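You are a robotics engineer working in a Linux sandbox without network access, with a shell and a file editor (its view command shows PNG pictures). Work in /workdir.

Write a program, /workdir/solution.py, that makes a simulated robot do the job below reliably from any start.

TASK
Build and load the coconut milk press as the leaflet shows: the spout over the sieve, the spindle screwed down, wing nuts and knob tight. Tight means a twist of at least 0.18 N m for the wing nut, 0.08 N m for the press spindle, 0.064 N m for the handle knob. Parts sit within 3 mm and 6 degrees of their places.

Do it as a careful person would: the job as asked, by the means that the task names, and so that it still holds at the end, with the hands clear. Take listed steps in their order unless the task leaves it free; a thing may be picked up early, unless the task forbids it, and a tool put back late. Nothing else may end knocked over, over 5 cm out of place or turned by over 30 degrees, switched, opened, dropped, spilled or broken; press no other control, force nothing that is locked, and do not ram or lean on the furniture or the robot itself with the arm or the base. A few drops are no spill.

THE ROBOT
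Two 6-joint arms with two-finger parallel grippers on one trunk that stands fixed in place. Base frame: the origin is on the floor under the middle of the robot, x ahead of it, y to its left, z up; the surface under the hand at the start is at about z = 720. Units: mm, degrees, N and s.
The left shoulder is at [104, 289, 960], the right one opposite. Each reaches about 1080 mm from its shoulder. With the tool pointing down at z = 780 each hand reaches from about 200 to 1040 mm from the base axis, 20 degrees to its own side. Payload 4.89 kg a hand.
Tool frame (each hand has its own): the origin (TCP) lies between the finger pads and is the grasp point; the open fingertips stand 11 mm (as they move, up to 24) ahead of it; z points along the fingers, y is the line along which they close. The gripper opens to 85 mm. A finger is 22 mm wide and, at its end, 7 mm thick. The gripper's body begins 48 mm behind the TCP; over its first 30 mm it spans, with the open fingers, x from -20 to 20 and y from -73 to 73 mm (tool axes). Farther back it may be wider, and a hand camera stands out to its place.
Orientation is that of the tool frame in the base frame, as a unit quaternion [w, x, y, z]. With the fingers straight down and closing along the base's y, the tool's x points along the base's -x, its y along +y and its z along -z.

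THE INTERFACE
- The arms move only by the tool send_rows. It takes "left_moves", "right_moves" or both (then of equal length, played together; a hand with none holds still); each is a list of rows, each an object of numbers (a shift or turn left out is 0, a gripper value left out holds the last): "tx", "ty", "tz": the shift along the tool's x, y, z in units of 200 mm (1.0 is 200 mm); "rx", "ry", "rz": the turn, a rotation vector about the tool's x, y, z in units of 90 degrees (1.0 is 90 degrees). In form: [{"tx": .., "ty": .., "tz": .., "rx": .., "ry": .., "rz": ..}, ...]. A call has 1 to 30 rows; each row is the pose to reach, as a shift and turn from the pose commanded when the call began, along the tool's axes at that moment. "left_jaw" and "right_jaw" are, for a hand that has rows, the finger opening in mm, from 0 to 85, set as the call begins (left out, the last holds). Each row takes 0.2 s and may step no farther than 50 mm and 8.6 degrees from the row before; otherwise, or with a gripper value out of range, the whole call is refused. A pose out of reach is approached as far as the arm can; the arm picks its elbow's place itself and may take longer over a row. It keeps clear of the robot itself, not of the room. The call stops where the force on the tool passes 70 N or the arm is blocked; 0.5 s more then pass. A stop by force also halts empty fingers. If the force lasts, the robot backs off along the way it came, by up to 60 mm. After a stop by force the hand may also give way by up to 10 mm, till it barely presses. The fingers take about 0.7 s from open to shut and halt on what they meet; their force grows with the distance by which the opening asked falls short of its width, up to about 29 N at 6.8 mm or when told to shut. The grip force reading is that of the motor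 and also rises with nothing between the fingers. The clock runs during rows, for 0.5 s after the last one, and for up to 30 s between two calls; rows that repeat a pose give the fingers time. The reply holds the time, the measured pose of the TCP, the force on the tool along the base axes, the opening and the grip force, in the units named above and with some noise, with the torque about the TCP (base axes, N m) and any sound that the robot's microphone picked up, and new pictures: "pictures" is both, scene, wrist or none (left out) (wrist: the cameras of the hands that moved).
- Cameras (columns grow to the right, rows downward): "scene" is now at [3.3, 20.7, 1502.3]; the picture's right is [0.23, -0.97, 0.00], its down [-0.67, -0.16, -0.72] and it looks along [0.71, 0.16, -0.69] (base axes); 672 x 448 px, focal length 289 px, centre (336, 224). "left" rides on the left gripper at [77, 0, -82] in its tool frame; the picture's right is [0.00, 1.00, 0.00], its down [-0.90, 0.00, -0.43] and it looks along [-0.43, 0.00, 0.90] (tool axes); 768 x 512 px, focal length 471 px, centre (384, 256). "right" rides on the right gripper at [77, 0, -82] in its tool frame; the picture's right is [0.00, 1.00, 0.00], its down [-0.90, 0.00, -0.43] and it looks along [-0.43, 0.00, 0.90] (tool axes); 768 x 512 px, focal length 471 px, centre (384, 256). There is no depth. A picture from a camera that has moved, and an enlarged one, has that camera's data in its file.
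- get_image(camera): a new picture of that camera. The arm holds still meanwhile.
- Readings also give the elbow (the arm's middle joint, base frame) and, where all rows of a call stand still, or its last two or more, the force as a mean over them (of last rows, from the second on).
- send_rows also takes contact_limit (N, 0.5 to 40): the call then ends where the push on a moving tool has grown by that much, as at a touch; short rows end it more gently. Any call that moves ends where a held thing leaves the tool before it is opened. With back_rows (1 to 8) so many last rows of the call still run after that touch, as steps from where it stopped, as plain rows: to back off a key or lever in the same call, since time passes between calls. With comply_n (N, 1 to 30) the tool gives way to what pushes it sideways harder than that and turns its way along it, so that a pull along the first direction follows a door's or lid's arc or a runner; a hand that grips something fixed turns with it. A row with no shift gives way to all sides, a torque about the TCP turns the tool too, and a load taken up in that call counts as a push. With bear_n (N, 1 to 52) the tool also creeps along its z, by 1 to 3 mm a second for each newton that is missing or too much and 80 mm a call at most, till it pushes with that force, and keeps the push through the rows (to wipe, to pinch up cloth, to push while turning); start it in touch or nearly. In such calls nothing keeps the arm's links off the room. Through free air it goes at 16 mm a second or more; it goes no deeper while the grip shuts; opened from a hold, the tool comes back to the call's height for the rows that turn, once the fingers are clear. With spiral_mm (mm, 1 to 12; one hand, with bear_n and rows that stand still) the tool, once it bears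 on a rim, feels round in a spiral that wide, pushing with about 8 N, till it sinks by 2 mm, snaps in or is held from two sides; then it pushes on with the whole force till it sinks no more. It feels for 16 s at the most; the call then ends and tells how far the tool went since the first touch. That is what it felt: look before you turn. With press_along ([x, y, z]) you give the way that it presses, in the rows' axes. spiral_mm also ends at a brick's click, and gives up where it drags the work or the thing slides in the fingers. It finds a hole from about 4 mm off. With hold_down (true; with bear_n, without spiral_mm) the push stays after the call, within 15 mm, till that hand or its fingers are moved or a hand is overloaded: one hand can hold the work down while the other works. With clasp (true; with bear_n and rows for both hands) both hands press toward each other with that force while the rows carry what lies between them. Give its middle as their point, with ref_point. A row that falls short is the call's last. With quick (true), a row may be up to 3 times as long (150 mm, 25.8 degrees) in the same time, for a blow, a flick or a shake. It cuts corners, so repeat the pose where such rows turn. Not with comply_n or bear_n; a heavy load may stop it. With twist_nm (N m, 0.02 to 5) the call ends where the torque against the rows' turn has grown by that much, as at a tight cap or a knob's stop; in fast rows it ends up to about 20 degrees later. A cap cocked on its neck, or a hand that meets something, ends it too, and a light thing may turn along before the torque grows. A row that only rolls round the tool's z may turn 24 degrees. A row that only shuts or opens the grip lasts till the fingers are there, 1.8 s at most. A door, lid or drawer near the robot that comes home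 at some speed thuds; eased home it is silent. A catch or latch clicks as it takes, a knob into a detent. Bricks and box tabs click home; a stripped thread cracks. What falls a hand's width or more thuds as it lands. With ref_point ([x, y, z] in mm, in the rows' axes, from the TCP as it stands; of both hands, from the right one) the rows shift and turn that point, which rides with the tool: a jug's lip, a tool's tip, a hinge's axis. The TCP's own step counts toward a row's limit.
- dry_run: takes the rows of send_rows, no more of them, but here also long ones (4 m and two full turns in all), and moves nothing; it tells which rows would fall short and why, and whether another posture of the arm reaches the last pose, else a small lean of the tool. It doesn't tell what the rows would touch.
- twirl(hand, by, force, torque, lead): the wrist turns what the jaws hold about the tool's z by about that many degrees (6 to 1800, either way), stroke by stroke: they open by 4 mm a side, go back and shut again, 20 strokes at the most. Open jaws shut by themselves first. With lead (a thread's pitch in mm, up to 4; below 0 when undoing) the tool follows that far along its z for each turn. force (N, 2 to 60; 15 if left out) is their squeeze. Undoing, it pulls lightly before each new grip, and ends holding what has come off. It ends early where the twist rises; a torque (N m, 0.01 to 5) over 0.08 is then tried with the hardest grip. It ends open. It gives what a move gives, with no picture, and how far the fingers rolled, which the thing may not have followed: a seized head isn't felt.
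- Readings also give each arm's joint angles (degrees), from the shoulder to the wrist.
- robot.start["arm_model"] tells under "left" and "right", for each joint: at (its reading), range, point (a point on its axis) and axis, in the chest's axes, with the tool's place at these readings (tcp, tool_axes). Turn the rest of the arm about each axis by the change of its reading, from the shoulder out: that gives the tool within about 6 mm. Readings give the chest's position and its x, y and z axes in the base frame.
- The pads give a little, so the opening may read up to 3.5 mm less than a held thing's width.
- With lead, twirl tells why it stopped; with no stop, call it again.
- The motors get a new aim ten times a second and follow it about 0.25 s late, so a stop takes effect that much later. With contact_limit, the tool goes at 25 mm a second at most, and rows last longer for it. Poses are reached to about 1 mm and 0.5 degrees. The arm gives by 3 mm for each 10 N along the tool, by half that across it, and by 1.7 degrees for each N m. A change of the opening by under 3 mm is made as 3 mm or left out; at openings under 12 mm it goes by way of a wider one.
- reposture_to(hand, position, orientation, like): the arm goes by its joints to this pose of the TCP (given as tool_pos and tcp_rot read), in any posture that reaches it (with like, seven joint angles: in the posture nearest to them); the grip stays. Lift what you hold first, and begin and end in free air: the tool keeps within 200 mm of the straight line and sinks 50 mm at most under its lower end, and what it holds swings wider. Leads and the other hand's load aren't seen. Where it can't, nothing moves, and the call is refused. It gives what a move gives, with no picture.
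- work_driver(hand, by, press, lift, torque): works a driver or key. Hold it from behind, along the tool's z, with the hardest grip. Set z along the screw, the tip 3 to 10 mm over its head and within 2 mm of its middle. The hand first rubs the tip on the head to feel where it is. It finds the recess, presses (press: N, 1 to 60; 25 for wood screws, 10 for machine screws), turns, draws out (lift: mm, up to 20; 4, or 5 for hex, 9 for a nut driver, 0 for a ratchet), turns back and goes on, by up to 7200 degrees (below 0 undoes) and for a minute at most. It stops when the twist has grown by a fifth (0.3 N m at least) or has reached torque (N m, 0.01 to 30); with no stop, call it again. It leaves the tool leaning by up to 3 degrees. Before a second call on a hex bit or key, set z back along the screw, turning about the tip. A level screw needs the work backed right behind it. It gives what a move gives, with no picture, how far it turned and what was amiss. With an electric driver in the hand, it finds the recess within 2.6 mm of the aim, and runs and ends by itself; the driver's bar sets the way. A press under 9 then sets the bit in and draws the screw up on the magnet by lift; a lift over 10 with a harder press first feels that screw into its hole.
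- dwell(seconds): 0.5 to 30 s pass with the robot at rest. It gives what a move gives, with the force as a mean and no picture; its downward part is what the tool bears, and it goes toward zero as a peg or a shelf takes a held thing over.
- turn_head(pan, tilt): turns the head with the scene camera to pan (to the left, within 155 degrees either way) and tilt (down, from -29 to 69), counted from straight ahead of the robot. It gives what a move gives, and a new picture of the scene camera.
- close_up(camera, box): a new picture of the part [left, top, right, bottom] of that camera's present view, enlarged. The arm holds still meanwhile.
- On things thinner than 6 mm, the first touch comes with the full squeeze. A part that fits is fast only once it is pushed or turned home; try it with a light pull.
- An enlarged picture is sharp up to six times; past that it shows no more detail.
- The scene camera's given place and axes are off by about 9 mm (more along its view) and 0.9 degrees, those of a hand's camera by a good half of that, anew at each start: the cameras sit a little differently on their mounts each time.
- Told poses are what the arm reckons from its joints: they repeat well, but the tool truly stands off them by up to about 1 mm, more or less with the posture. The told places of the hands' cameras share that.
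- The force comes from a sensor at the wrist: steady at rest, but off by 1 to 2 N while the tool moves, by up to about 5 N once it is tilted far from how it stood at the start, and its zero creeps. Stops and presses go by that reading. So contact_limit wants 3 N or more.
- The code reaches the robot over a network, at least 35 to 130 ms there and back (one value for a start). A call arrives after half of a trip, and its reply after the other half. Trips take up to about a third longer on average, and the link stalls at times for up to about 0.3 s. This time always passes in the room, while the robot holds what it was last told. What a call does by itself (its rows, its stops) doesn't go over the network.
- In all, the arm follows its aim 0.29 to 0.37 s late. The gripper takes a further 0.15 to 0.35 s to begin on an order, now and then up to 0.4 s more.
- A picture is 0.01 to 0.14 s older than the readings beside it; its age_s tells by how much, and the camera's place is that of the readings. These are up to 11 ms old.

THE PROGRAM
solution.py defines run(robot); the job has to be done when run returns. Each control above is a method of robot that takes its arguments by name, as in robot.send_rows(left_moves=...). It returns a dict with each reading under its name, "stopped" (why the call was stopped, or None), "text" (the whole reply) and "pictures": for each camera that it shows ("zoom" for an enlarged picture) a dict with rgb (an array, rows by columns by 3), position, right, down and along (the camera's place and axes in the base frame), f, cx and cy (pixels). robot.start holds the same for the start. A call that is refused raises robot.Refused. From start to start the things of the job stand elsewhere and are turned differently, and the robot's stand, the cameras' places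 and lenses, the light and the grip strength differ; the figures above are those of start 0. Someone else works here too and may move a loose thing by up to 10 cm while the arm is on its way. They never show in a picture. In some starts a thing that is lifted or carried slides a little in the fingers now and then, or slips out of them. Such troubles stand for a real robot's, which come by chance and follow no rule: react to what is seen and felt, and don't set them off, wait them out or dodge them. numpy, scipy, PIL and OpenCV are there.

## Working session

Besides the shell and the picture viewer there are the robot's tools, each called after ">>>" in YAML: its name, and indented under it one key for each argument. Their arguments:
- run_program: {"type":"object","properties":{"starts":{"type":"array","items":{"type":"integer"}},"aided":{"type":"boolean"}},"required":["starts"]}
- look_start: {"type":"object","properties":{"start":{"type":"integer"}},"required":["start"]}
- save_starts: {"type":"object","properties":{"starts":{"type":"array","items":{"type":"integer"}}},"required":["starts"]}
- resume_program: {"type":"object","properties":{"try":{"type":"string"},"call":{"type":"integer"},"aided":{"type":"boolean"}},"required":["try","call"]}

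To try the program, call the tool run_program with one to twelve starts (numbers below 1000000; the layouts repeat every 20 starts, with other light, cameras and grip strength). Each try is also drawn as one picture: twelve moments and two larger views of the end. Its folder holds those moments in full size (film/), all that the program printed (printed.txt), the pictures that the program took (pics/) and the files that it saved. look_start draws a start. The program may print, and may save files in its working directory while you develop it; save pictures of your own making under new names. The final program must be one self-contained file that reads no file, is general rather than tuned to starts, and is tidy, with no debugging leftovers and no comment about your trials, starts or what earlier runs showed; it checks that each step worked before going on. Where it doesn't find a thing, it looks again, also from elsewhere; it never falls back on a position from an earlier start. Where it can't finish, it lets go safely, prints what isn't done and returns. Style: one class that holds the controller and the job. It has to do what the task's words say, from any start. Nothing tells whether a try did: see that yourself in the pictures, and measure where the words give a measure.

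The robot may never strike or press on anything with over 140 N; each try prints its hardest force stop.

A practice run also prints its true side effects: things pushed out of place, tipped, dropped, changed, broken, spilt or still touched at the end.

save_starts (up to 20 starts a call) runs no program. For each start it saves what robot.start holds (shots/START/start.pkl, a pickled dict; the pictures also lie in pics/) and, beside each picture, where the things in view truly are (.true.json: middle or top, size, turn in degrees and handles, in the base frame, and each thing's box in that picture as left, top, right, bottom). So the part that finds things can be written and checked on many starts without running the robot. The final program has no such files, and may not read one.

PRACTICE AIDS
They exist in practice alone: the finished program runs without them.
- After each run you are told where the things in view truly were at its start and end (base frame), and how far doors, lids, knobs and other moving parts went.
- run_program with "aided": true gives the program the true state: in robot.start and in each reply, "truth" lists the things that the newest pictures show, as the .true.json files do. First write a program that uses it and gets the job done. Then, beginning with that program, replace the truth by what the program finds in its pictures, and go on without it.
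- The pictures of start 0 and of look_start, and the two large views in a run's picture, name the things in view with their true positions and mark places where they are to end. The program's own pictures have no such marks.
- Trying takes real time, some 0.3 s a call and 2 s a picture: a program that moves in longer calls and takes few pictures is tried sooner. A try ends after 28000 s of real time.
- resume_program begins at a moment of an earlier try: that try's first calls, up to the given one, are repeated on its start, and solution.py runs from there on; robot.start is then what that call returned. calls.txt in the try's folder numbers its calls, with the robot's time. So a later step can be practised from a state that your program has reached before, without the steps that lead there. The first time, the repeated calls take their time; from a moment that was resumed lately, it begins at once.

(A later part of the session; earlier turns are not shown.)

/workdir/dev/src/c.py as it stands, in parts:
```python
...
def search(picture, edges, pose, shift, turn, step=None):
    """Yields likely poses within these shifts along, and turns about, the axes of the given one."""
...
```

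>>> run_program:
  starts: [82,85,88,131,132,138,129,136,124,126,120,137]
  aided: true

```text
start 82: the program ran to its end; ended at 1202 s after 617 calls; force stops 0; side effects: none; picture: runs/041_start82/film.png
truly, at the start (base frame, mm): press stand middle [802.0, 144.0, 817.0], turned -93.0 degrees; catch beaker middle [670.0, 363.0, 742.0], turned -95.0 degrees; milk sieve middle [760.0, 354.0, 734.0], turned -95.0 degrees; drip pan middle [836.0, 493.0, 737.0], turned -95.0 degrees; strainer dish middle [851.0, 361.0, 733.0], turned -95.0 degrees; press cylinder middle [692.0, 526.0, 757.0], turned -95.0 degrees; coconut bundle middle [722.0, 438.0, 742.0], turned -95.0 degrees; wooden plunger middle [658.0, -71.0, 744.0], turned -90.0 degrees; cross beam middle [868.0, -163.0, 732.0], turned -91.0 degrees; turning handle middle [788.0, -191.0, 729.0], turned -90.0 degrees; wing nut middle [725.0, -140.0, 734.0], turned -74.0 degrees; wing nut middle [614.0, -206.0, 734.0], turned -104.0 degrees; press spindle middle [743.0, -61.0, 765.0], turned -90.0 degrees; handle knob middle [739.0, -248.0, 733.0], turned -37.0 degrees; teal press tray middle [773.0, 438.0, 726.0], turned -95.0 degrees; teal spindle tray middle [748.0, -146.0, 733.0], turned -90.0 degrees
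truly, at the end (base frame, mm): press stand middle [802.0, 145.0, 817.0], turned -93.0 degrees; catch beaker middle [746.0, 148.0, 752.0], turned -113.0 degrees; milk sieve middle [746.0, 146.0, 766.0], turned -114.0 degrees; drip pan middle [825.0, 143.0, 791.0], turned -93.0 degrees; strainer dish middle [843.0, 143.0, 791.0], turned -129.0 degrees; press cylinder middle [843.0, 143.0, 820.0], turned -144.0 degrees; wooden plunger middle [843.0, 144.0, 843.0], turned 117.0 degrees; cross beam middle [842.0, 143.0, 893.0], turned 87.0 degrees; turning handle middle [841.0, 144.0, 928.0], turned -131.0 degrees; wing nut middle [846.0, 231.0, 911.0], turned -148.0 degrees; wing nut middle [838.0, 55.0, 911.0], turned 48.0 degrees; press spindle middle [842.0, 143.0, 904.0], turned 168.0 degrees; handle knob middle [842.0, 143.0, 943.0], turned 141.0 degrees; teal press tray middle [773.0, 438.0, 726.0], turned -95.0 degrees
turning handle: it slipped out of the fingers
The press is built and loaded.

start 85: the program ran to its end; ended at 1049 s after 557 calls; force stops 0; side effects: none; picture: runs/041_start85/film.png
truly, at the start (base frame, mm): press stand middle [826.0, 147.0, 817.0], turned 165.0 degrees; catch beaker middle [667.0, 382.0, 742.0], turned -85.0 degrees; milk sieve middle [757.0, 390.0, 734.0], turned -85.0 degrees; drip pan middle [807.0, 540.0, 737.0], turned -85.0 degrees; strainer dish middle [845.0, 413.0, 733.0], turned -85.0 degrees; press cylinder middle [660.0, 547.0, 757.0], turned -85.0 degrees; coconut bundle middle [705.0, 465.0, 742.0], turned -85.0 degrees; wooden plunger middle [658.0, -71.0, 744.0], turned -90.0 degrees; cross beam middle [853.0, -146.0, 732.0], turned -90.0 degrees; turning handle middle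 [762.0, -250.0, 729.0], turned -2.0 degrees; wing nut middle [681.0, -171.0, 734.0], turned -73.0 degrees; wing nut middle [787.0, -92.0, 734.0], turned -64.0 degrees; press spindle middle [743.0, -61.0, 765.0], turned -90.0 degrees; handle knob middle [727.0, -308.0, 729.0], turned -142.0 degrees; teal press tray middle [754.0, 475.0, 726.0], turned -85.0 degrees; teal spindle tray middle [748.0, -146.0, 733.0], turned -90.0 degrees
truly, at the end (base frame, mm): press stand middle [826.0, 147.0, 817.0], turned 165.0 degrees; catch beaker middle [841.0, 201.0, 752.0], turned -40.0 degrees; milk sieve middle [841.0, 200.0, 766.0], turned -40.0 degrees; drip pan middle [820.0, 125.0, 791.0], turned 165.0 degrees; strainer dish middle [815.0, 109.0, 791.0], turned -85.0 degrees; press cylinder middle [815.0, 109.0, 820.0], turned -116.0 degrees; wooden plunger middle [816.0, 109.0, 843.0], turned 150.0 degrees; cross beam middle [816.0, 108.0, 893.0], turned -15.0 degrees; turning handle middle [816.0, 108.0, 928.0], turned 14.0 degrees; wing nut middle [901.0, 85.0, 911.0], turned -158.0 degrees; wing nut middle [731.0, 131.0, 911.0], turned 4.0 degrees; press spindle middle [816.0, 108.0, 904.0], turned 135.0 degrees; handle knob middle [816.0, 108.0, 943.0], turned -2.0 degrees; teal press tray middle [754.0, 475.0, 726.0], turned -85.0 degrees
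press cylinder: it slipped out of the fingers
The press is built and loaded.

start 88: the program ran to its end; ended at 1217 s after 641 calls; force stops 0; side effects: none; picture: runs/041_start88/film.png
truly, at the start (base frame, mm): press stand middle [832.0, -57.0, 817.0], turned -81.0 degrees; catch beaker middle [707.0, 220.0, 742.0], turned -107.0 degrees; milk sieve middle [794.0, 194.0, 734.0], turned -107.0 degrees; drip pan middle [896.0, 315.0, 737.0], turned -107.0 degrees; strainer dish middle [884.0, 182.0, 733.0], turned -107.0 degrees; press cylinder middle [761.0, 376.0, 757.0], turned -107.0 degrees; coconut bundle middle [773.0, 283.0, 742.0], turned -107.0 degrees; wooden plunger middle [693.0, -277.0, 744.0], turned -88.0 degrees; cross beam middle [890.0, -346.0, 732.0], turned -88.0 degrees; turning handle middle [767.0, -438.0, 729.0], turned 148.0 degrees; wing nut middle [663.0, -396.0, 734.0], turned 3.0 degrees; wing nut middle [741.0, -346.0, 734.0], turned -173.0 degrees; press spindle middle [777.0, -265.0, 765.0], turned -88.0 degrees; handle knob middle [693.0, -342.0, 733.0], turned 178.0 degrees; teal press tray middle [823.0, 274.0, 726.0], turned -107.0 degrees; teal spindle tray middle [785.0, -349.0, 733.0], turned -88.0 degrees
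truly, at the end (base frame, mm): press stand middle [832.0, -57.0, 817.0], turned -80.0 degrees; catch beaker middle [777.0, -66.0, 752.0], turned -111.0 degrees; milk sieve middle [777.0, -67.0, 766.0], turned -111.0 degrees; drip pan middle [856.0, -53.0, 791.0], turned -80.0 degrees; strainer dish middle [872.0, -50.0, 791.0], turned -41.0 degrees; press cylinder middle [872.0, -50.0, 820.0], turned 23.0 degrees; wooden plunger middle [872.0, -49.0, 843.0], turned -79.0 degrees; cross beam middle [872.0, -51.0, 893.0], turned -81.0 degrees; turning handle middle [872.0, -50.0, 928.0], turned -140.0 degrees; wing nut middle [857.0, 36.0, 911.0], turned 1.0 degrees; press spindle middle [872.0, -51.0, 904.0], turned -80.0 degrees; handle knob middle [872.0, -51.0, 944.0], turned 95.0 degrees; ladle middle [517.0, 875.0, 802.0], turned -11.0 degrees
strainer dish: it slipped out of the fingers
The press is built and loaded.

start 131: the program ran to its end; ended at 1041 s after 550 calls; force stops 0; side effects: none; picture: runs/041_start131/film.png
truly, at the start (base frame, mm): press stand middle [720.0, -5.0, 817.0], turned -96.0 degrees; catch beaker middle [591.0, 261.0, 742.0], turned -103.0 degrees; milk sieve middle [679.0, 240.0, 734.0], turned -103.0 degrees; drip pan middle [806.0, 382.0, 738.0], turned 74.0 degrees; strainer dish middle [770.0, 234.0, 733.0], turned -103.0 degrees; press cylinder middle [636.0, 420.0, 757.0], turned -103.0 degrees; coconut bundle middle [653.0, 329.0, 742.0], turned -103.0 degrees; wooden plunger middle [617.0, -218.0, 744.0], turned -88.0 degrees; cross beam middle [815.0, -285.0, 732.0], turned -88.0 degrees; turning handle middle [758.0, -348.0, 729.0], turned -76.0 degrees; wing nut middle [710.0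, -254.0, 734.0], turned 0.0 degrees; wing nut middle [580.0, -462.0, 730.0], turned -93.0 degrees; press spindle middle [701.0, -205.0, 765.0], turned -88.0 degrees; handle knob middle [620.0, -363.0, 733.0], turned -131.0 degrees; teal spindle tray middle [710.0, -289.0, 733.0], turned -88.0 degrees; teal press tray middle [703.0, 322.0, 726.0], turned -103.0 degrees
truly, at the end (base frame, mm): press stand middle [720.0, -4.0, 817.0], turned -96.0 degrees; catch beaker middle [665.0, 2.0, 752.0], turned -124.0 degrees; milk sieve middle [666.0, 2.0, 766.0], turned -124.0 degrees; drip pan middle [743.0, -8.0, 791.0], turned -95.0 degrees; strainer dish middle [760.0, -9.0, 791.0], turned -139.0 degrees; press cylinder middle [761.0, -9.0, 820.0], turned -155.0 degrees; coconut bundle middle [760.0, -9.0, 805.0], turned -143.0 degrees; wooden plunger middle [760.0, -9.0, 843.0], turned -64.0 degrees; cross beam middle [761.0, -9.0, 893.0], turned 84.0 degrees; turning handle middle [760.0, -10.0, 928.0], turned 0.0 degrees; wing nut middle [769.0, 79.0, 911.0], turned 3.0 degrees; press spindle middle [761.0, -9.0, 904.0], turned -60.0 degrees; handle knob middle [761.0, -9.0, 943.0], turned -86.0 degrees
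coconut bundle: the fingers did not close on it
The press is built and loaded.

start 132: the program ran to its end; ended at 1242 s after 714 calls; force stops 0; side effects: none; picture: runs/041_start132/film.png
truly, at the start (base frame, mm): press stand middle [860.0, 3.0, 817.0], turned -97.0 degrees; catch beaker middle [698.0, 200.0, 742.0], turned -88.0 degrees; milk sieve middle [788.0, 204.0, 734.0], turned -88.0 degrees; drip pan middle [845.0, 351.0, 737.0], turned -88.0 degrees; strainer dish middle [877.0, 223.0, 733.0], turned -88.0 degrees; press cylinder middle [698.0, 365.0, 757.0], turned -88.0 degrees; coconut bundle middle [740.0, 282.0, 742.0], turned -88.0 degrees; wooden plunger middle [715.0, -211.0, 744.0], turned -95.0 degrees; cross beam middle [903.0, -301.0, 732.0], turned -95.0 degrees; turning handle middle [823.0, -352.0, 729.0], turned 60.0 degrees; wing nut middle [667.0, -294.0, 734.0], turned -143.0 degrees; wing nut middle [711.0, -411.0, 734.0], turned 17.0 degrees; press spindle middle [800.0, -208.0, 765.0], turned -95.0 degrees; handle knob middle [789.0, -253.0, 733.0], turned 160.0 degrees; teal spindle tray middle [799.0, -293.0, 733.0], turned -95.0 degrees
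truly, at the end (base frame, mm): press stand middle [860.0, 3.0, 817.0], turned -97.0 degrees; catch beaker middle [805.0, 10.0, 752.0], turned -98.0 degrees; milk sieve middle [804.0, 9.0, 766.0], turned -102.0 degrees; drip pan middle [884.0, -1.0, 791.0], turned -96.0 degrees; strainer dish middle [901.0, -2.0, 791.0], turned -20.0 degrees; press cylinder middle [901.0, -2.0, 820.0], turned 25.0 degrees; wooden plunger middle [901.0, -2.0, 843.0], turned -76.0 degrees; cross beam middle [900.0, -2.0, 893.0], turned 83.0 degrees; turning handle middle [823.0, -352.0, 729.0], turned 60.0 degrees; wing nut middle [911.0, 85.0, 911.0], turned -150.0 degrees; press spindle middle [900.0, -2.0, 907.0], turned -32.0 degrees; handle knob middle [789.0, -253.0, 733.0], turned 160.0 degrees
press spindle: it binds after 0.6 turns
press spindle: it binds after 1.2 turns
press spindle: it binds after 2.4 turns
press spindle: it binds after 3.4 turns
press spindle: it binds after 3.6 turns
press spindle: it binds after 3.7 turns
press spindle: it binds after 4.3 turns
press spindle: it binds after 4.5 turns
Not done: press spindle, turning handle, handle knob

start 138: the program ran to its end; ended at 1420 s after 855 calls; force stops 0; side effects: none; picture: runs/041_start138/film.png
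truly, at the start (base frame, mm): press stand middle [920.0, 84.0, 817.0], turned 91.0 degrees; catch beaker middle [726.0, 337.0, 742.0], turned -97.0 degrees; milk sieve middle [815.0, 326.0, 734.0], turned -97.0 degrees; drip pan middle [894.0, 463.0, 737.0], turned -97.0 degrees; strainer dish middle [906.0, 331.0, 733.0], turned -97.0 degrees; press cylinder middle [751.0, 500.0, 757.0], turned -97.0 degrees; coconut bundle middle [779.0, 411.0, 742.0], turned -97.0 degrees; wooden plunger middle [758.0, -121.0, 744.0], turned -90.0 degrees; cross beam middle [949.0, -167.0, 732.0], turned -92.0 degrees; turning handle middle [845.0, -354.0, 725.0], turned -175.0 degrees; wing nut middle [801.0, -271.0, 734.0], turned -6.0 degrees; wing nut middle [744.0, -307.0, 734.0], turned 147.0 degrees; press spindle middle [843.0, -111.0, 765.0], turned -90.0 degrees; handle knob middle [816.0, -219.0, 733.0], turned -15.0 degrees; teal press tray middle [830.0, 410.0, 726.0], turned -97.0 degrees; teal spindle tray middle [848.0, -196.0, 733.0], turned -90.0 degrees
truly, at the end (base frame, mm): press stand middle [921.0, 84.0, 817.0], turned 92.0 degrees; catch beaker middle [977.0, 86.0, 752.0], turned -94.0 degrees; milk sieve middle [978.0, 87.0, 766.0], turned 55.0 degrees; drip pan middle [898.0, 84.0, 791.0], turned 93.0 degrees; strainer dish middle [881.0, 83.0, 791.0], turned -6.0 degrees; press cylinder middle [882.0, 83.0, 820.0], turned -140.0 degrees; wooden plunger middle [882.0, 83.0, 843.0], turned 137.0 degrees; cross beam middle [881.0, 84.0, 893.0], turned -88.0 degrees; turning handle middle [881.0, 84.0, 928.0], turned -148.0 degrees; wing nut middle [883.0, -5.0, 911.0], turned -142.0 degrees; wing nut middle [878.0, 171.0, 911.0], turned 24.0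 degrees; press spindle middle [881.0, 84.0, 904.0], turned -148.0 degrees; handle knob middle [881.0, 84.0, 943.0], turned -100.0 degrees
The press is built and loaded.

start 129: the program ran to its end; ended at 1405 s after 751 calls; force stops 0; side effects: none; picture: runs/041_start129/film.png
truly, at the start (base frame, mm): press stand middle [832.0, 3.0, 817.0], turned -88.0 degrees; catch beaker middle [716.0, 241.0, 742.0], turned -99.0 degrees; milk sieve middle [805.0, 226.0, 734.0], turned -99.0 degrees; drip pan middle [896.0, 358.0, 737.0], turned 178.0 degrees; strainer dish middle [896.0, 226.0, 733.0], turned -99.0 degrees; press cylinder middle [750.0, 402.0, 757.0], turned -99.0 degrees; coconut bundle middle [774.0, 312.0, 742.0], turned -99.0 degrees; wooden plunger middle [716.0, -210.0, 744.0], turned -88.0 degrees; cross beam middle [914.0, -278.0, 732.0], turned -88.0 degrees; turning handle middle [825.0, -377.0, 729.0], turned -179.0 degrees; wing nut middle [823.0, -290.0, 734.0], turned 10.0 degrees; wing nut middle [683.0, -298.0, 734.0], turned -51.0 degrees; press spindle middle [801.0, -197.0, 765.0], turned -88.0 degrees; handle knob middle [673.0, -461.0, 729.0], turned -47.0 degrees; teal spindle tray middle [809.0, -282.0, 733.0], turned -88.0 degrees; teal press tray middle [824.0, 309.0, 726.0], turned -99.0 degrees
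truly, at the end (base frame, mm): press stand middle [831.0, 3.0, 817.0], turned -87.0 degrees; catch beaker middle [775.0, 1.0, 752.0], turned -112.0 degrees; milk sieve middle [775.0, 1.0, 766.0], turned -112.0 degrees; drip pan middle [855.0, 4.0, 791.0], turned -87.0 degrees; strainer dish middle [871.0, 5.0, 791.0], turned -141.0 degrees; press cylinder middle [871.0, 5.0, 820.0], turned -7.0 degrees; wooden plunger middle [871.0, 5.0, 843.0], turned 170.0 degrees; cross beam middle [871.0, 5.0, 893.0], turned -87.0 degrees; turning handle middle [871.0, 5.0, 928.0], turned -26.0 degrees; wing nut middle [867.0, 93.0, 911.0], turned -155.0 degrees; press spindle middle [871.0, 5.0, 904.0], turned 153.0 degrees; handle knob middle [871.0, 5.0, 943.0], turned -101.0 degrees
The press is built and loaded.

start 136: the program ran to its end; ended at 1057 s after 546 calls; force stops 0; side effects: none; picture: runs/041_start136/film.png
truly, at the start (base frame, mm): press stand middle [824.0, -58.0, 817.0], turned -91.0 degrees; catch beaker middle [656.0, 182.0, 742.0], turned -99.0 degrees; milk sieve middle [745.0, 168.0, 734.0], turned -99.0 degrees; drip pan middle [829.0, 301.0, 737.0], turned -99.0 degrees; strainer dish middle [848.0, 146.0, 733.0], turned 41.0 degrees; press cylinder middle [688.0, 344.0, 757.0], turned -99.0 degrees; coconut bundle middle [713.0, 254.0, 742.0], turned -99.0 degrees; wooden plunger middle [647.0, -270.0, 744.0], turned -86.0 degrees; cross beam middle [847.0, -333.0, 732.0], turned -86.0 degrees; turning handle middle [795.0, -349.0, 729.0], turned -78.0 degrees; wing nut middle [665.0, -359.0, 734.0], turned 86.0 degrees; wing nut middle [703.0, -447.0, 734.0], turned 123.0 degrees; press spindle middle [731.0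, -255.0, 765.0], turned -86.0 degrees; handle knob middle [622.0, -369.0, 733.0], turned 163.0 degrees; teal spindle tray middle [742.0, -339.0, 733.0], turned -86.0 degrees; teal press tray middle [763.0, 251.0, 726.0], turned -99.0 degrees
truly, at the end (base frame, mm): press stand middle [824.0, -58.0, 817.0], turned -91.0 degrees; catch beaker middle [768.0, -57.0, 752.0], turned -97.0 degrees; milk sieve middle [768.0, -57.0, 766.0], turned -100.0 degrees; drip pan middle [847.0, -59.0, 791.0], turned -91.0 degrees; strainer dish middle [864.0, -59.0, 791.0], turned 130.0 degrees; press cylinder middle [864.0, -59.0, 820.0], turned 20.0 degrees; wooden plunger middle [864.0, -59.0, 843.0], turned -65.0 degrees; cross beam middle [863.0, -59.0, 893.0], turned 89.0 degrees; turning handle middle [864.0, -59.0, 928.0], turned -10.0 degrees; wing nut middle [866.0, 29.0, 911.0], turned 36.0 degrees; press spindle middle [863.0, -59.0, 904.0], turned -70.0 degrees; handle knob middle [863.0, -59.0, 943.0], turned -178.0 degrees; ladle middle [467.0, 875.0, 802.0], turned -11.0 degrees
plunger: it slipped out of the fingers
plunger: the hand caught on something
second wing nut: the fingers did not close on it
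The press is built and loaded.

start 124: the program ran to its end; ended at 1801 s after 947 calls; force stops 0; side effects: none; picture: runs/041_start124/film.png
truly, at the start (base frame, mm): press stand middle [759.0, -62.0, 817.0], turned 11.0 degrees; catch beaker middle [685.0, 216.0, 742.0], turned -106.0 degrees; milk sieve middle [772.0, 191.0, 734.0], turned -106.0 degrees; drip pan middle [872.0, 313.0, 737.0], turned -106.0 degrees; strainer dish middle [862.0, 181.0, 733.0], turned -106.0 degrees; press cylinder middle [737.0, 373.0, 757.0], turned -106.0 degrees; coconut bundle middle [750.0, 280.0, 742.0], turned -106.0 degrees; wooden plunger middle [708.0, -271.0, 744.0], turned -90.0 degrees; cross beam middle [903.0, -346.0, 732.0], turned -90.0 degrees; turning handle middle [758.0, -511.0, 725.0], turned -179.0 degrees; wing nut middle [719.0, -384.0, 734.0], turned 158.0 degrees; wing nut middle [780.0, -309.0, 734.0], turned 179.0 degrees; press spindle middle [793.0, -261.0, 765.0], turned -90.0 degrees; handle knob middle [780.0, -441.0, 733.0], turned -153.0 degrees; teal spindle tray middle [798.0, -346.0, 733.0], turned -90.0 degrees
truly, at the end (base frame, mm): press stand middle [759.0, -61.0, 817.0], turned 11.0 degrees; catch beaker middle [769.0, -116.0, 752.0], turned -20.0 degrees; milk sieve middle [770.0, -116.0, 766.0], turned -13.0 degrees; drip pan middle [755.0, -39.0, 791.0], turned 12.0 degrees; strainer dish middle [751.0, -22.0, 791.0], turned -124.0 degrees; press cylinder middle [752.0, -22.0, 820.0], turned -125.0 degrees; coconut bundle middle [751.0, -22.0, 805.0], turned -125.0 degrees; wooden plunger middle [752.0, -22.0, 843.0], turned -64.0 degrees; cross beam middle [751.0, -23.0, 893.0], turned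 11.0 degrees; turning handle middle [758.0, -511.0, 725.0], turned -179.0 degrees; wing nut middle [665.0, -39.0, 911.0], turned 174.0 degrees; wing nut middle [837.0, -5.0, 911.0], turned 179.0 degrees; press spindle middle [702.0, -329.0, 736.0], turned -165.0 degrees; handle knob middle [780.0, -440.0, 733.0], turned -153.0 degrees; ladle middle [517.0, 875.0, 802.0], turned -11.0 degrees
press spindle: it slipped out of the fingers
press spindle: it does not go into its place
press spindle: it does not go into its place
press spindle: it is not where it was seen
press spindle: it does not go into its place
press spindle: it does not go into its place
press spindle: it does not go into its place
press spindle: it is not where it was seen
Not done: press spindle, turning handle, handle knob

start 126: the program ran to its end; ended at 987 s after 571 calls; force stops 0; side effects: none; picture: runs/041_start126/film.png
truly, at the start (base frame, mm): press stand middle [748.0, -22.0, 817.0], turned -176.0 degrees; catch beaker middle [618.0, 232.0, 742.0], turned -101.0 degrees; milk sieve middle [706.0, 215.0, 734.0], turned -101.0 degrees; drip pan middle [796.0, 344.0, 737.0], turned -101.0 degrees; strainer dish middle [797.0, 212.0, 733.0], turned -101.0 degrees; press cylinder middle [657.0, 393.0, 757.0], turned -101.0 degrees; coconut bundle middle [677.0, 302.0, 742.0], turned -101.0 degrees; wooden plunger middle [614.0, -218.0, 744.0], turned -89.0 degrees; cross beam middle [810.0, -291.0, 732.0], turned -89.0 degrees; turning handle middle [724.0, -390.0, 729.0], turned 168.0 degrees; wing nut middle [576.0, -450.0, 730.0], turned 35.0 degrees; wing nut middle [669.0, -293.0, 734.0], turned -89.0 degrees; press spindle middle [699.0, -207.0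, 765.0], turned -89.0 degrees; handle knob middle [628.0, -384.0, 733.0], turned -93.0 degrees; teal press tray middle [727.0, 297.0, 726.0], turned -101.0 degrees; teal spindle tray middle [705.0, -292.0, 733.0], turned -89.0 degrees
truly, at the end (base frame, mm): press stand middle [747.0, -22.0, 817.0], turned -176.0 degrees; catch beaker middle [744.0, 34.0, 752.0], turned -172.0 degrees; milk sieve middle [744.0, 34.0, 766.0], turned -172.0 degrees; drip pan middle [750.0, -46.0, 791.0], turned -176.0 degrees; strainer dish middle [750.0, -63.0, 791.0], turned -127.0 degrees; press cylinder middle [751.0, -64.0, 820.0], turned -142.0 degrees; coconut bundle middle [750.0, -65.0, 805.0], turned -126.0 degrees; wooden plunger middle [751.0, -63.0, 843.0], turned -70.0 degrees; cross beam middle [749.0, -62.0, 893.0], turned 4.0 degrees; turning handle middle [749.0, -62.0, 928.0], turned 169.0 degrees; wing nut middle [662.0, -68.0, 911.0], turned -8.0 degrees; wing nut middle [838.0, -56.0, 911.0], turned -6.0 degrees; press spindle middle [749.0, -62.0, 904.0], turned -71.0 degrees; handle knob middle [749.0, -62.0, 943.0], turned -51.0 degrees
The press is built and loaded.

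start 120: the program ran to its end; ended at 1141 s after 641 calls; force stops 0; side effects: none; picture: runs/041_start120/film.png
truly, at the start (base frame, mm): press stand middle [790.0, 154.0, 817.0], turned -176.0 degrees; catch beaker middle [698.0, 368.0, 742.0], turned -76.0 degrees; milk sieve middle [785.0, 389.0, 734.0], turned -76.0 degrees; drip pan middle [811.0, 545.0, 737.0], turned -76.0 degrees; strainer dish middle [869.0, 426.0, 733.0], turned -76.0 degrees; press cylinder middle [665.0, 530.0, 757.0], turned -76.0 degrees; coconut bundle middle [722.0, 456.0, 742.0], turned -76.0 degrees; wooden plunger middle [652.0, -54.0, 744.0], turned -86.0 degrees; cross beam middle [851.0, -117.0, 732.0], turned -86.0 degrees; turning handle middle [789.0, -166.0, 729.0], turned -86.0 degrees; wing nut middle [738.0, -245.0, 734.0], turned -155.0 degrees; wing nut middle [669.0, -153.0, 734.0], turned -156.0 degrees; press spindle middle [736.0, -39.0, 765.0], turned -86.0 degrees; handle knob middle [626.0, -219.0, 733.0], turned 118.0 degrees; teal spindle tray middle [746.0, -123.0, 733.0], turned -86.0 degrees; teal press tray middle [769.0, 473.0, 726.0], turned -76.0 degrees
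truly, at the end (base frame, mm): press stand middle [790.0, 154.0, 817.0], turned -176.0 degrees; catch beaker middle [786.0, 210.0, 752.0], turned 170.0 degrees; milk sieve middle [786.0, 209.0, 766.0], turned -162.0 degrees; drip pan middle [794.0, 131.0, 791.0], turned -177.0 degrees; strainer dish middle [794.0, 114.0, 791.0], turned -117.0 degrees; press cylinder middle [794.0, 114.0, 820.0], turned -117.0 degrees; wooden plunger middle [794.0, 113.0, 843.0], turned -67.0 degrees; cross beam middle [792.0, 115.0, 893.0], turned -176.0 degrees; turning handle middle [792.0, 115.0, 928.0], turned -146.0 degrees; wing nut middle [705.0, 108.0, 911.0], turned -173.0 degrees; wing nut middle [881.0, 120.0, 911.0], turned 20.0 degrees; press spindle middle [792.0, 115.0, 904.0], turned 153.0 degrees; handle knob middle [792.0, 115.0, 943.0], turned 145.0 degrees; teal press tray middle [770.0, 473.0, 726.0], turned -76.0 degrees
catch beaker: it is not where it was seen
coconut bundle: it does not sit right
The press is built and loaded.

start 137: the program ran to its end; ended at 1028 s after 543 calls; force stops 0; side effects: none; picture: runs/041_start137/film.png
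truly, at the start (base frame, mm): press stand middle [852.0, -4.0, 817.0], turned 81.0 degrees; catch beaker middle [689.0, 220.0, 742.0], turned -96.0 degrees; milk sieve middle [778.0, 211.0, 734.0], turned -96.0 degrees; drip pan middle [855.0, 349.0, 737.0], turned -96.0 degrees; strainer dish middle [870.0, 217.0, 733.0], turned -96.0 degrees; press cylinder middle [712.0, 383.0, 757.0], turned -96.0 degrees; coconut bundle middle [741.0, 295.0, 742.0], turned -96.0 degrees; wooden plunger middle [721.0, -236.0, 744.0], turned -89.0 degrees; cross beam middle [918.0, -308.0, 732.0], turned -89.0 degrees; turning handle middle [834.0, -308.0, 729.0], turned 92.0 degrees; wing nut middle [712.0, -423.0, 734.0], turned -99.0 degrees; wing nut middle [782.0, -297.0, 734.0], turned -98.0 degrees; press spindle middle [806.0, -225.0, 765.0], turned -89.0 degrees; teal press tray middle [792.0, 295.0, 726.0], turned -96.0 degrees; teal spindle tray middle [813.0, -309.0, 733.0], turned -89.0 degrees
truly, at the end (base frame, mm): press stand middle [851.0, -4.0, 817.0], turned 81.0 degrees; milk sieve middle [908.0, -13.0, 766.0], turned 104.0 degrees; drip pan middle [828.0, -1.0, 791.0], turned 81.0 degrees; strainer dish middle [811.0, 2.0, 791.0], turned -135.0 degrees; press cylinder middle [811.0, 2.0, 820.0], turned -150.0 degrees; wooden plunger middle [812.0, 2.0, 843.0], turned -68.0 degrees; cross beam middle [811.0, 2.0, 893.0], turned 81.0 degrees; turning handle middle [811.0, 2.0, 928.0], turned -143.0 degrees; wing nut middle [826.0, 89.0, 911.0], turned -141.0 degrees; press spindle middle [811.0, 2.0, 904.0], turned -84.0 degrees; handle knob middle [811.0, 2.0, 943.0], turned -62.0 degrees
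The press is built and loaded.
```

```bash
cd /workdir; n=$(grep -n "DO press spindle" runs/041_start132/log.txt | head -1 | cut -d: -f1); sed -n "$n,\$p" runs/041_start132/log.txt | grep -vE "FOLLOW|stand |get_image|close_up|loose|SURVEY" | sed -n '8,75p' | sed 's/the twist.*//; s/(right hand)//' | cut -c1-185
```

```text
 434  779.1    measure press spindle  exp (800.4 -208.0 724.0 y26.2 t0.0) got (800.5 -207.7 724.0 y25.3 t0.0) sup 0.74 TRUE (800.0 -208.0 724.0 y-95.0 t0.0) tilt 0
 435  780.6    > r 2  [802.3 -207.8 837.3] j7=-4 w=36.5 F[-2.2 -0.1 1.4] T[0.00 -0.33 0.02] 
 436  783.8    > r 12 {'contact_limit': 4} [802.4 -207.7 796.1] j7=-4 w=36.5 F[-1.8 -0.4 1.2] T[0.05 -0.30 0.02] 
 437  785.3    > r 1 {'right_jaw': 0.0} [802.5 -207.7 796.1] j7=-4 w=26.9 F[-1.8 -0.5 1.5] T[0.04 -0.32 0.02] 
 438  787.3    > r 6 {'contact_limit': 9} [802.0 -207.0 823.6] j7=-4 w=26.9 F[-1.5 -0.6 -0.5] T[0.08 -0.22 -0.01] 
 438  787.3  PUT_IN right press spindle
 439  793.1   > r 25  [896.8 -2.5 997.6] j7=128 w=26.9 F[0.1 -1.0 0.0] T[0.05 0.06 0.04] 
 439  793.1   MEASURE_HELD right
 440  793.1    measure press spindle  exp (898.0 -1.2 925.5 y-96.9 t0.2) got (898.2 -0.7 923.8 y-94.0 t0.2) sup 0.72 TRUE (898.0 -1.0 923.0 y146.0 t0.0) tilt 0
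 440  793.1   held [-20.9 0.1 70.9] [25.5 160.2 4.3]
 [-9.92466622e-01 -1.22515323e-01  0.00000000e+00 -1.80365234e+00]
 [ 0.00000000e+00  0.00000000e+00  1.00000000e+00  7.19841978e+02]
 [ 0.00000000e+00  0.00000000e+00  0.00000000e+00  1.00000000e+00]] (900.1 -1.8 720.0 y-97.0 t0.0) sup 0.72 TRUE (899.7 -1.9 720.0 y-97.0 t0.0) tilt 0
 442  794.8   > r 2  [899.4 -3.4 982.7] j7=131 w=26.9 F[0.6 -0.9 0.8] T[-0.01 0.14 0.06] 
 443  796.1   > r 3 {'contact_limit': 4} [898.9 -3.5 977.6] j7=131 w=26.9 F[0.4 -1.3 0.5] T[0.08 0.13 0.06] 
 444  802.2   > r 29 {'contact_limit': 4} [899.2 -4.4 948.3] j7=131 w=26.9 F[0.0 -1.5 1.4] T[0.04 0.06 0.06] STOP row 28 : the force on the tool changed by as much as
 445  803.5   > r 1 {'right_jaw': 36.8} [899.2 -4.3 948.2] j7=131 w=36.8 F[0.3 -1.2 1.5] T[0.07 0.10 0.07] 
 446  807.2   > r 15 {'contact_limit': 9} [898.6 -3.8 1018.1] j7=131 w=36.8 F[0.2 -1.3 1.2] T[0.11 0.08 0.05] 
 446  807.2  CHECK right press spindle
 446  807.2   INSPECT right press spindle
 [-9.92370205e-01 -1.23293860e-01  0.00000000e+00 -1.96627086e+00]
 [ 0.00000000e+00  0.00000000e+00  1.00000000e+00  7.20463482e+02]
 [ 0.00000000e+00  0.00000000e+00  0.00000000e+00  1.00000000e+00]] (900.3 -2.0 720.0 y-97.1 t0.0) sup 0.70 TRUE (899.7 -1.9 720.0 y-97.0 t0.0) tilt 0
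 448  807.2    measure press spindle  exp (900.2 -1.9 874.3 y-97.1 t0.0) got (900.3 -2.4 874.3 y-96.8 t0.0) sup 0.79 TRUE (900.0 -2.0 874.0 y143.0 t0.0) tilt 0
 448  807.2  SCREW_DOWN right press spindle
 449  814.5   > r 27 {'right_jaw': 37.0} [900.2 -5.3 979.3] j7=-69 w=36.8 F[-0.7 -0.8 1.1] T[0.01 -0.06 0.01] 
 450  817.7   > r 12 {'contact_limit': 4} [900.1 -5.5 936.8] j7=-69 w=36.8 F[-0.7 -1.2 1.7] T[0.04 -0.05 0.03] 
 451  818.6   > r 1  [900.1 -5.5 936.7] j7=-69 w=36.8 F[-0.6 -0.8 1.2] T[0.01 -0.05 0.02] 
 452  820.1   > r 1 {'right_jaw': 0.0} [899.7 -5.5 936.8] j7=-69 w=26.9 F[-2.7 -0.7 1.5] T[0.01 -0.05 0.02] 
 453  821.1   > r 1  [899.7 -5.5 936.8] j7=-69 w=26.9 F[-0.9 -0.8 1.6] T[0.03 -0.04 0.04] 
 454  824.8   > r 15 {'twist_nm': 0.08} [897.4 -0.9 936.1] j7=53 w=26.9 F[7.4 -1.9 2.9] T[0.18 0.53 0.04] 
 455  826.6   > r 1 {'right_jaw': 37.0} [897.4 -0.9 936.2] j7=53 w=36.8 F[2.6 -1.6 1.2] T[0.23 0.43 0.02] 
 456  830.3   > r 15  [899.1 -5.3 937.0] j7=-69 w=36.8 F[-0.9 -0.9 1.5] T[-0.02 -0.07 -0.02] 
 457  831.9   > r 1 {'right_jaw': 0.0} [899.5 -5.5 936.8] j7=-69 w=26.9 F[2.2 -1.3 1.7] T[0.07 -0.06 0.02] 
 458  833.0   > r 1  [899.6 -5.5 936.8] j7=-69 w=26.9 F[-4.7 -2.5 1.4] T[0.06 -0.08 0.01] 
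 459  836.1   > r 15 {'twist_nm': 0.08} [897.5 -3.9 936.6] j7=-15 w=26.9 F[1.5 -3.2 1.6] T[0.11 0.34 0.16] STOP row 8 : the torque grew by the amount asked; the com
 460  837.3   > r 1 {'right_jaw': 37.0} [897.5 -3.9 936.7] j7=-15 w=36.8 F[1.6 -1.5 1.5] T[0.09 0.31 0.16] 
 461  838.2   > r 1  [898.4 -3.9 935.4] j7=-15 w=36.8 F[1.5 -1.4 1.7] T[0.07 0.29 0.15] 
 462  840.4   > r 7  [900.0 -5.3 935.8] j7=-70 w=36.8 F[-0.7 -1.2 1.6] T[0.01 -0.03 0.02] 
 463  841.7   > r 1 {'right_jaw': 0.0} [899.5 -5.1 935.7] j7=-70 w=26.9 F[-3.4 -1.3 1.9] T[0.07 -0.04 0.00] 
 464  842.6   > r 1  [899.5 -5.1 935.7] j7=-70 w=26.9 F[-1.0 -0.8 1.6] T[0.04 -0.04 0.00] 
 465  843.8   > r 2  [899.5 -5.3 935.7] j7=-67 w=26.9 F[0.2 -1.0 1.7] T[0.04 -0.01 0.01] 
 466  844.9   > r 2  [899.4 -5.3 935.7] j7=-64 w=26.9 F[-0.2 -1.4 1.2] T[0.05 -0.03 0.03] 
 467  846.1   > r 2  [899.2 -5.2 935.7] j7=-62 w=26.9 F[0.1 -0.6 1.5] T[-0.01 -0.04 0.01] 
 468  847.2   > r 2  [899.1 -5.2 935.7] j7=-59 w=26.9 F[0.4 -1.4 0.9] T[0.05 0.05 0.06] 
 469  848.4   > r 2  [899.0 -5.2 935.7] j7=-56 w=26.9 F[0.2 -1.7 1.4] T[0.04 0.02 0.04] 
 470  849.5   > r 2  [899.0 -5.0 935.4] j7=-53 w=26.9 F[0.1 -1.1 1.5] T[0.01 0.01 0.05] 
 471  850.6   > r 2  [898.9 -5.0 935.4] j7=-50 w=26.9 F[0.5 -1.9 1.5] T[0.04 0.07 0.09] 
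 472  851.8   > r 2  [898.8 -4.9 935.4] j7=-47 w=26.9 F[0.7 -1.3 1.8] T[0.02 0.09 0.09] 
 473  852.9   > r 2  [898.7 -4.9 935.4] j7=-45 w=26.9 F[0.3 -1.0 1.6] T[0.02 0.09 0.09] 
 474  854.0   > r 2  [898.5 -4.8 935.4] j7=-42 w=26.9 F[0.2 -1.4 1.3] T[0.07 0.10 0.10] 
 475  855.2   > r 2  [898.2 -4.6 935.7] j7=-39 w=26.9 F[0.8 -1.2 1.3] T[0.06 0.12 0.12] 
 476  856.3   > r 2  [898.2 -4.6 935.7] j7=-37 w=26.9 F[0.6 -1.2 1.4] T[0.03 0.13 0.11] 
 477  857.5   > r 2  [898.0 -4.5 935.7] j7=-34 w=26.9 F[1.4 -1.6 1.1] T[0.04 0.22 0.13] 
 478  858.6   > r 2  [897.9 -4.4 935.7] j7=-31 w=26.9 F[1.6 -1.5 1.7] T[0.06 0.17 0.10] 
 479  859.8   > r 2  [897.9 -4.3 935.6] j7=-28 w=26.9 F[0.6 -2.2 1.3] T[0.10 0.15 0.14] 
 480  860.9   > r 2  [897.8 -4.3 935.6] j7=-26 w=26.9 F[1.4 -1.5 1.3] T[0.12 0.22 0.19] 
 481  862.2   > r 1 {'right_jaw': 37.0} [897.8 -4.3 935.6] j7=-26 w=36.8 F[1.0 -1.5 1.3] T[0.10 0.20 0.16] 
 482  864.8   > r 9 {'contact_limit': 9} [897.9 -4.3 977.4] j7=-26 w=36.8 F[1.1 -1.3 1.0] T[0.09 0.20 0.12] 
 482  864.8   !! screw_down it binds after 0.6 turns
 482  864.8  !! do it binds after 0.6 turns
 482  864.8 CLEAR_HANDS
 483  867.3  > r 9 {'contact_limit': 9} [897.9 -4.2 1017.9] j7=-26 w=36.8 F[1.1 -1.7 1.3] T[0.14 0.23 0.15] 
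 483  867.3 DO press spindle
 483  867.3  CHECK right press spindle
 484  869.1   > r 5 {'right_jaw': 85.0} [893.5 -11.1 1047.8] j7=0 w=84.8 F[1.3 -1.1 1.0] T[0.07 0.23 0.08] 
 484  869.1   INSPECT right press spindle
 [-9.92641221e-01 -1.21092555e-01  0.00000000e+00 -2.16071052e+00]
```

```bash
cd /workdir; grep -l -i crack runs/0[34]*/log.txt | head; cat > dev/t_tw.py <<'E'
import re,glob,sys,numpy as np
for f in sorted(glob.glob('/workdir/runs/%s*/log.txt'%sys.argv[1])):
    L=open(f).read().split('\n'); out=[]
    for i,l in enumerate(L):
        if 'SCREW_DOWN' in l:
            seg=[]
            for m in L[i+1:]:
                if ' > ' in m or '>' in m[:20]: seg.append(m)
                elif 'PARK' in m: continue
                else: break
            rows=[(re.search(r'j7=(-?\d+)',m),re.search(r'w=([\d.]+)',m),re.search(r'T\[(\S+) (\S+) (\S+)\]',m),m) for m in seg]
            rows=[(int(a[1]),float(b[1]),float(c[3]),m) for a,b,c,m in rows if a]
            wmin=min(r[1] for r in rows); turned=0; stops=[]
            for p,q in zip(rows,rows[1:]):
                if q[1]<wmin+2 and p[1]<wmin+2: turned+=q[0]-p[0]
                if 'torque grew' in q[3]: stops.append('%d:%.2f'%(turned,q[2]-p[2]))
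            tail=[r[2] for r in rows if r[1]<wmin+2][-4:]; rel=rows[-2][2]
            if len(sys.argv)>2 and sys.argv[2] not in l: continue
            print(f.split('/')[3][-8:],l.split()[-1][:4],l.split()[3][0],'turned',turned,'stops',stops[-3:],len(stops),'last',np.round(np.array(tail)-rel,2))
E
python3 dev/t_tw.py 041 knob; python3 dev/t_tw.py 041 spindle | grep -v start132;  python3 dev/t_tw.py 041 nut
```

```text
start120 knob l turned -2162 stops ['-2157:-0.09'] 1 last [-0.09 -0.01  0.07  0.12]
start126 knob r turned 2151 stops ['2146:-0.08'] 1 last [-0.07  0.    0.09  0.11]
start129 knob r turned 2291 stops ['773:-0.04', '1548:0.01', '2260:-0.10'] 4 last [0.14 0.14 0.13 0.5 ]
start131 knob r turned 2155 stops ['2153:-0.13'] 1 last [ 0.03 -0.1   0.01  0.12]
start136 knob r turned 2142 stops ['2140:-0.13'] 1 last [ 0.01 -0.12 -0.02  0.11]
start137 knob r turned 2169 stops ['2164:-0.11'] 1 last [0.01 0.   0.11 0.12]
start138 knob l turned -2285 stops ['-2000:0.00', '-2205:0.00', '-2283:-0.14'] 12 last [-0.13  0.03  0.02  0.12]
_start82 knob l turned -2158 stops ['-2155:-0.15'] 1 last [ 0.03 -0.12  0.01  0.12]
_start85 knob l turned -2155 stops ['-2153:-0.14'] 1 last [ 0.04 -0.1   0.01  0.12]
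_start88 knob r turned 2006 stops ['1632:0.00', '1803:0.02', '1966:0.04'] 4 last [-0.01  0.02  0.01  0.04]
start120 spin l turned -2161 stops ['-2149:-0.14'] 1 last [0.17 0.17 0.17 0.41]
start126 spin r turned 2159 stops ['2147:-0.13'] 1 last [0.12 0.12 0.11 0.14]
start129 spin r turned 2261 stops ['528:0.05', '2258:-0.16'] 2 last [-0.15  0.03  0.03  0.12]
start131 spin r turned 2154 stops ['2149:-0.14'] 1 last [-0.11  0.    0.12  0.16]
start136 spin r turned 2124 stops ['2117:-0.13'] 1 last [-0.03  0.13  0.14  0.15]
start137 spin r turned 2161 stops ['2144:-0.13'] 1 last [0.14 0.11 0.14 0.24]
start138 spin l turned -2138 stops ['-2124:-0.11'] 1 last [0.14 0.14 0.16 0.24]
_start82 spin l turned -2152 stops ['-2148:-0.14'] 1 last [-0.13  0.02  0.12  0.14]
_start85 spin l turned -2162 stops ['-2150:-0.16'] 1 last [0.14 0.15 0.14 0.35]
_start88 spin r turned 2134 stops ['2120:-0.14'] 1 last [0.16 0.16 0.16 0.24]
start120 nut l turned -2216 stops ['-2155:-0.06', '-2201:-0.20'] 2 last [0.25 0.31 0.31 0.39]
start120 nut r turned 2213 stops ['2161:-0.08', '2206:-0.20'] 2 last [0.01 0.32 0.32 0.34]
start124 nut r turned 2211 stops ['2160:-0.09', '2204:-0.22'] 2 last [-0.03  0.16  0.22  0.32]
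start124 nut r turned 2214 stops ['2162:-0.09', '2208:-0.17'] 2 last [0.   0.21 0.27 0.36]
start126 nut r turned 2213 stops ['2168:-0.11'] 1 last [0.18 0.22 0.26 0.31]
start126 nut r turned 2213 stops ['2162:-0.09', '2206:-0.30'] 2 last [-0.02  0.15  0.22  0.33]
start129 nut l turned -2210 stops ['-2160:-0.09', '-2205:-0.23'] 2 last [-0.17  0.    0.23  0.3 ]
start129 nut r turned 2171 stops ['2149:-0.09'] 1 last [0.26 0.27 0.25 0.37]
start131 nut r turned 2209 stops ['2164:-0.11'] 1 last [0.19 0.21 0.24 0.26]
start131 nut r turned 2214 stops ['2170:-0.11'] 1 last [0.17 0.25 0.23 0.31]
start132 nut l turned -2209 stops ['-2185:-0.13'] 1 last [0.22 0.23 0.25 0.35]
start132 nut r turned 2213 stops ['2147:-0.10', '2204:-0.06'] 2 last [0.11 0.2  0.27 0.3 ]
start136 nut l turned -2209 stops ['-2185:-0.08'] 1 last [0.16 0.22 0.29 0.29]
start136 nut r turned 2212 stops ['2163:-0.08', '2207:-0.09'] 2 last [-0.04  0.    0.2   0.3 ]
start137 nut r turned 2208 stops ['2163:-0.06'] 1 last [-0.02  0.1   0.15  0.33]
start137 nut l turned -2212 stops ['-2161:-0.07', '-2205:-0.26'] 2 last [-0.03  0.16  0.19  0.41]
start138 nut r turned 0 stops ['0:-0.04', '0:-0.13'] 2 last [-0.06]
start138 nut l turned -2211 stops ['-2166:-0.09'] 1 last [0.15 0.21 0.23 0.33]
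_start82 nut l turned -2212 stops ['-2159:-0.05', '-2205:-0.16'] 2 last [0.02 0.23 0.29 0.36]
_start82 nut l turned -2215 stops ['-2161:-0.05', '-2206:-0.22'] 2 last [0.2  0.21 0.28 0.31]
_start85 nut l turned -2184 stops ['-2139:-0.04'] 1 last [0.17 0.19 0.14 0.13]
_start85 nut r turned 2212 stops ['2164:-0.08', '2208:-0.14'] 2 last [-0.08  0.04  0.27  0.32]
_start88 nut l turned -2212 stops ['-2190:-0.12'] 1 last [0.24 0.27 0.28 0.36]
_start88 nut r turned 2213 stops ['2189:-0.10'] 1 last [0.19 0.27 0.28 0.37]
```

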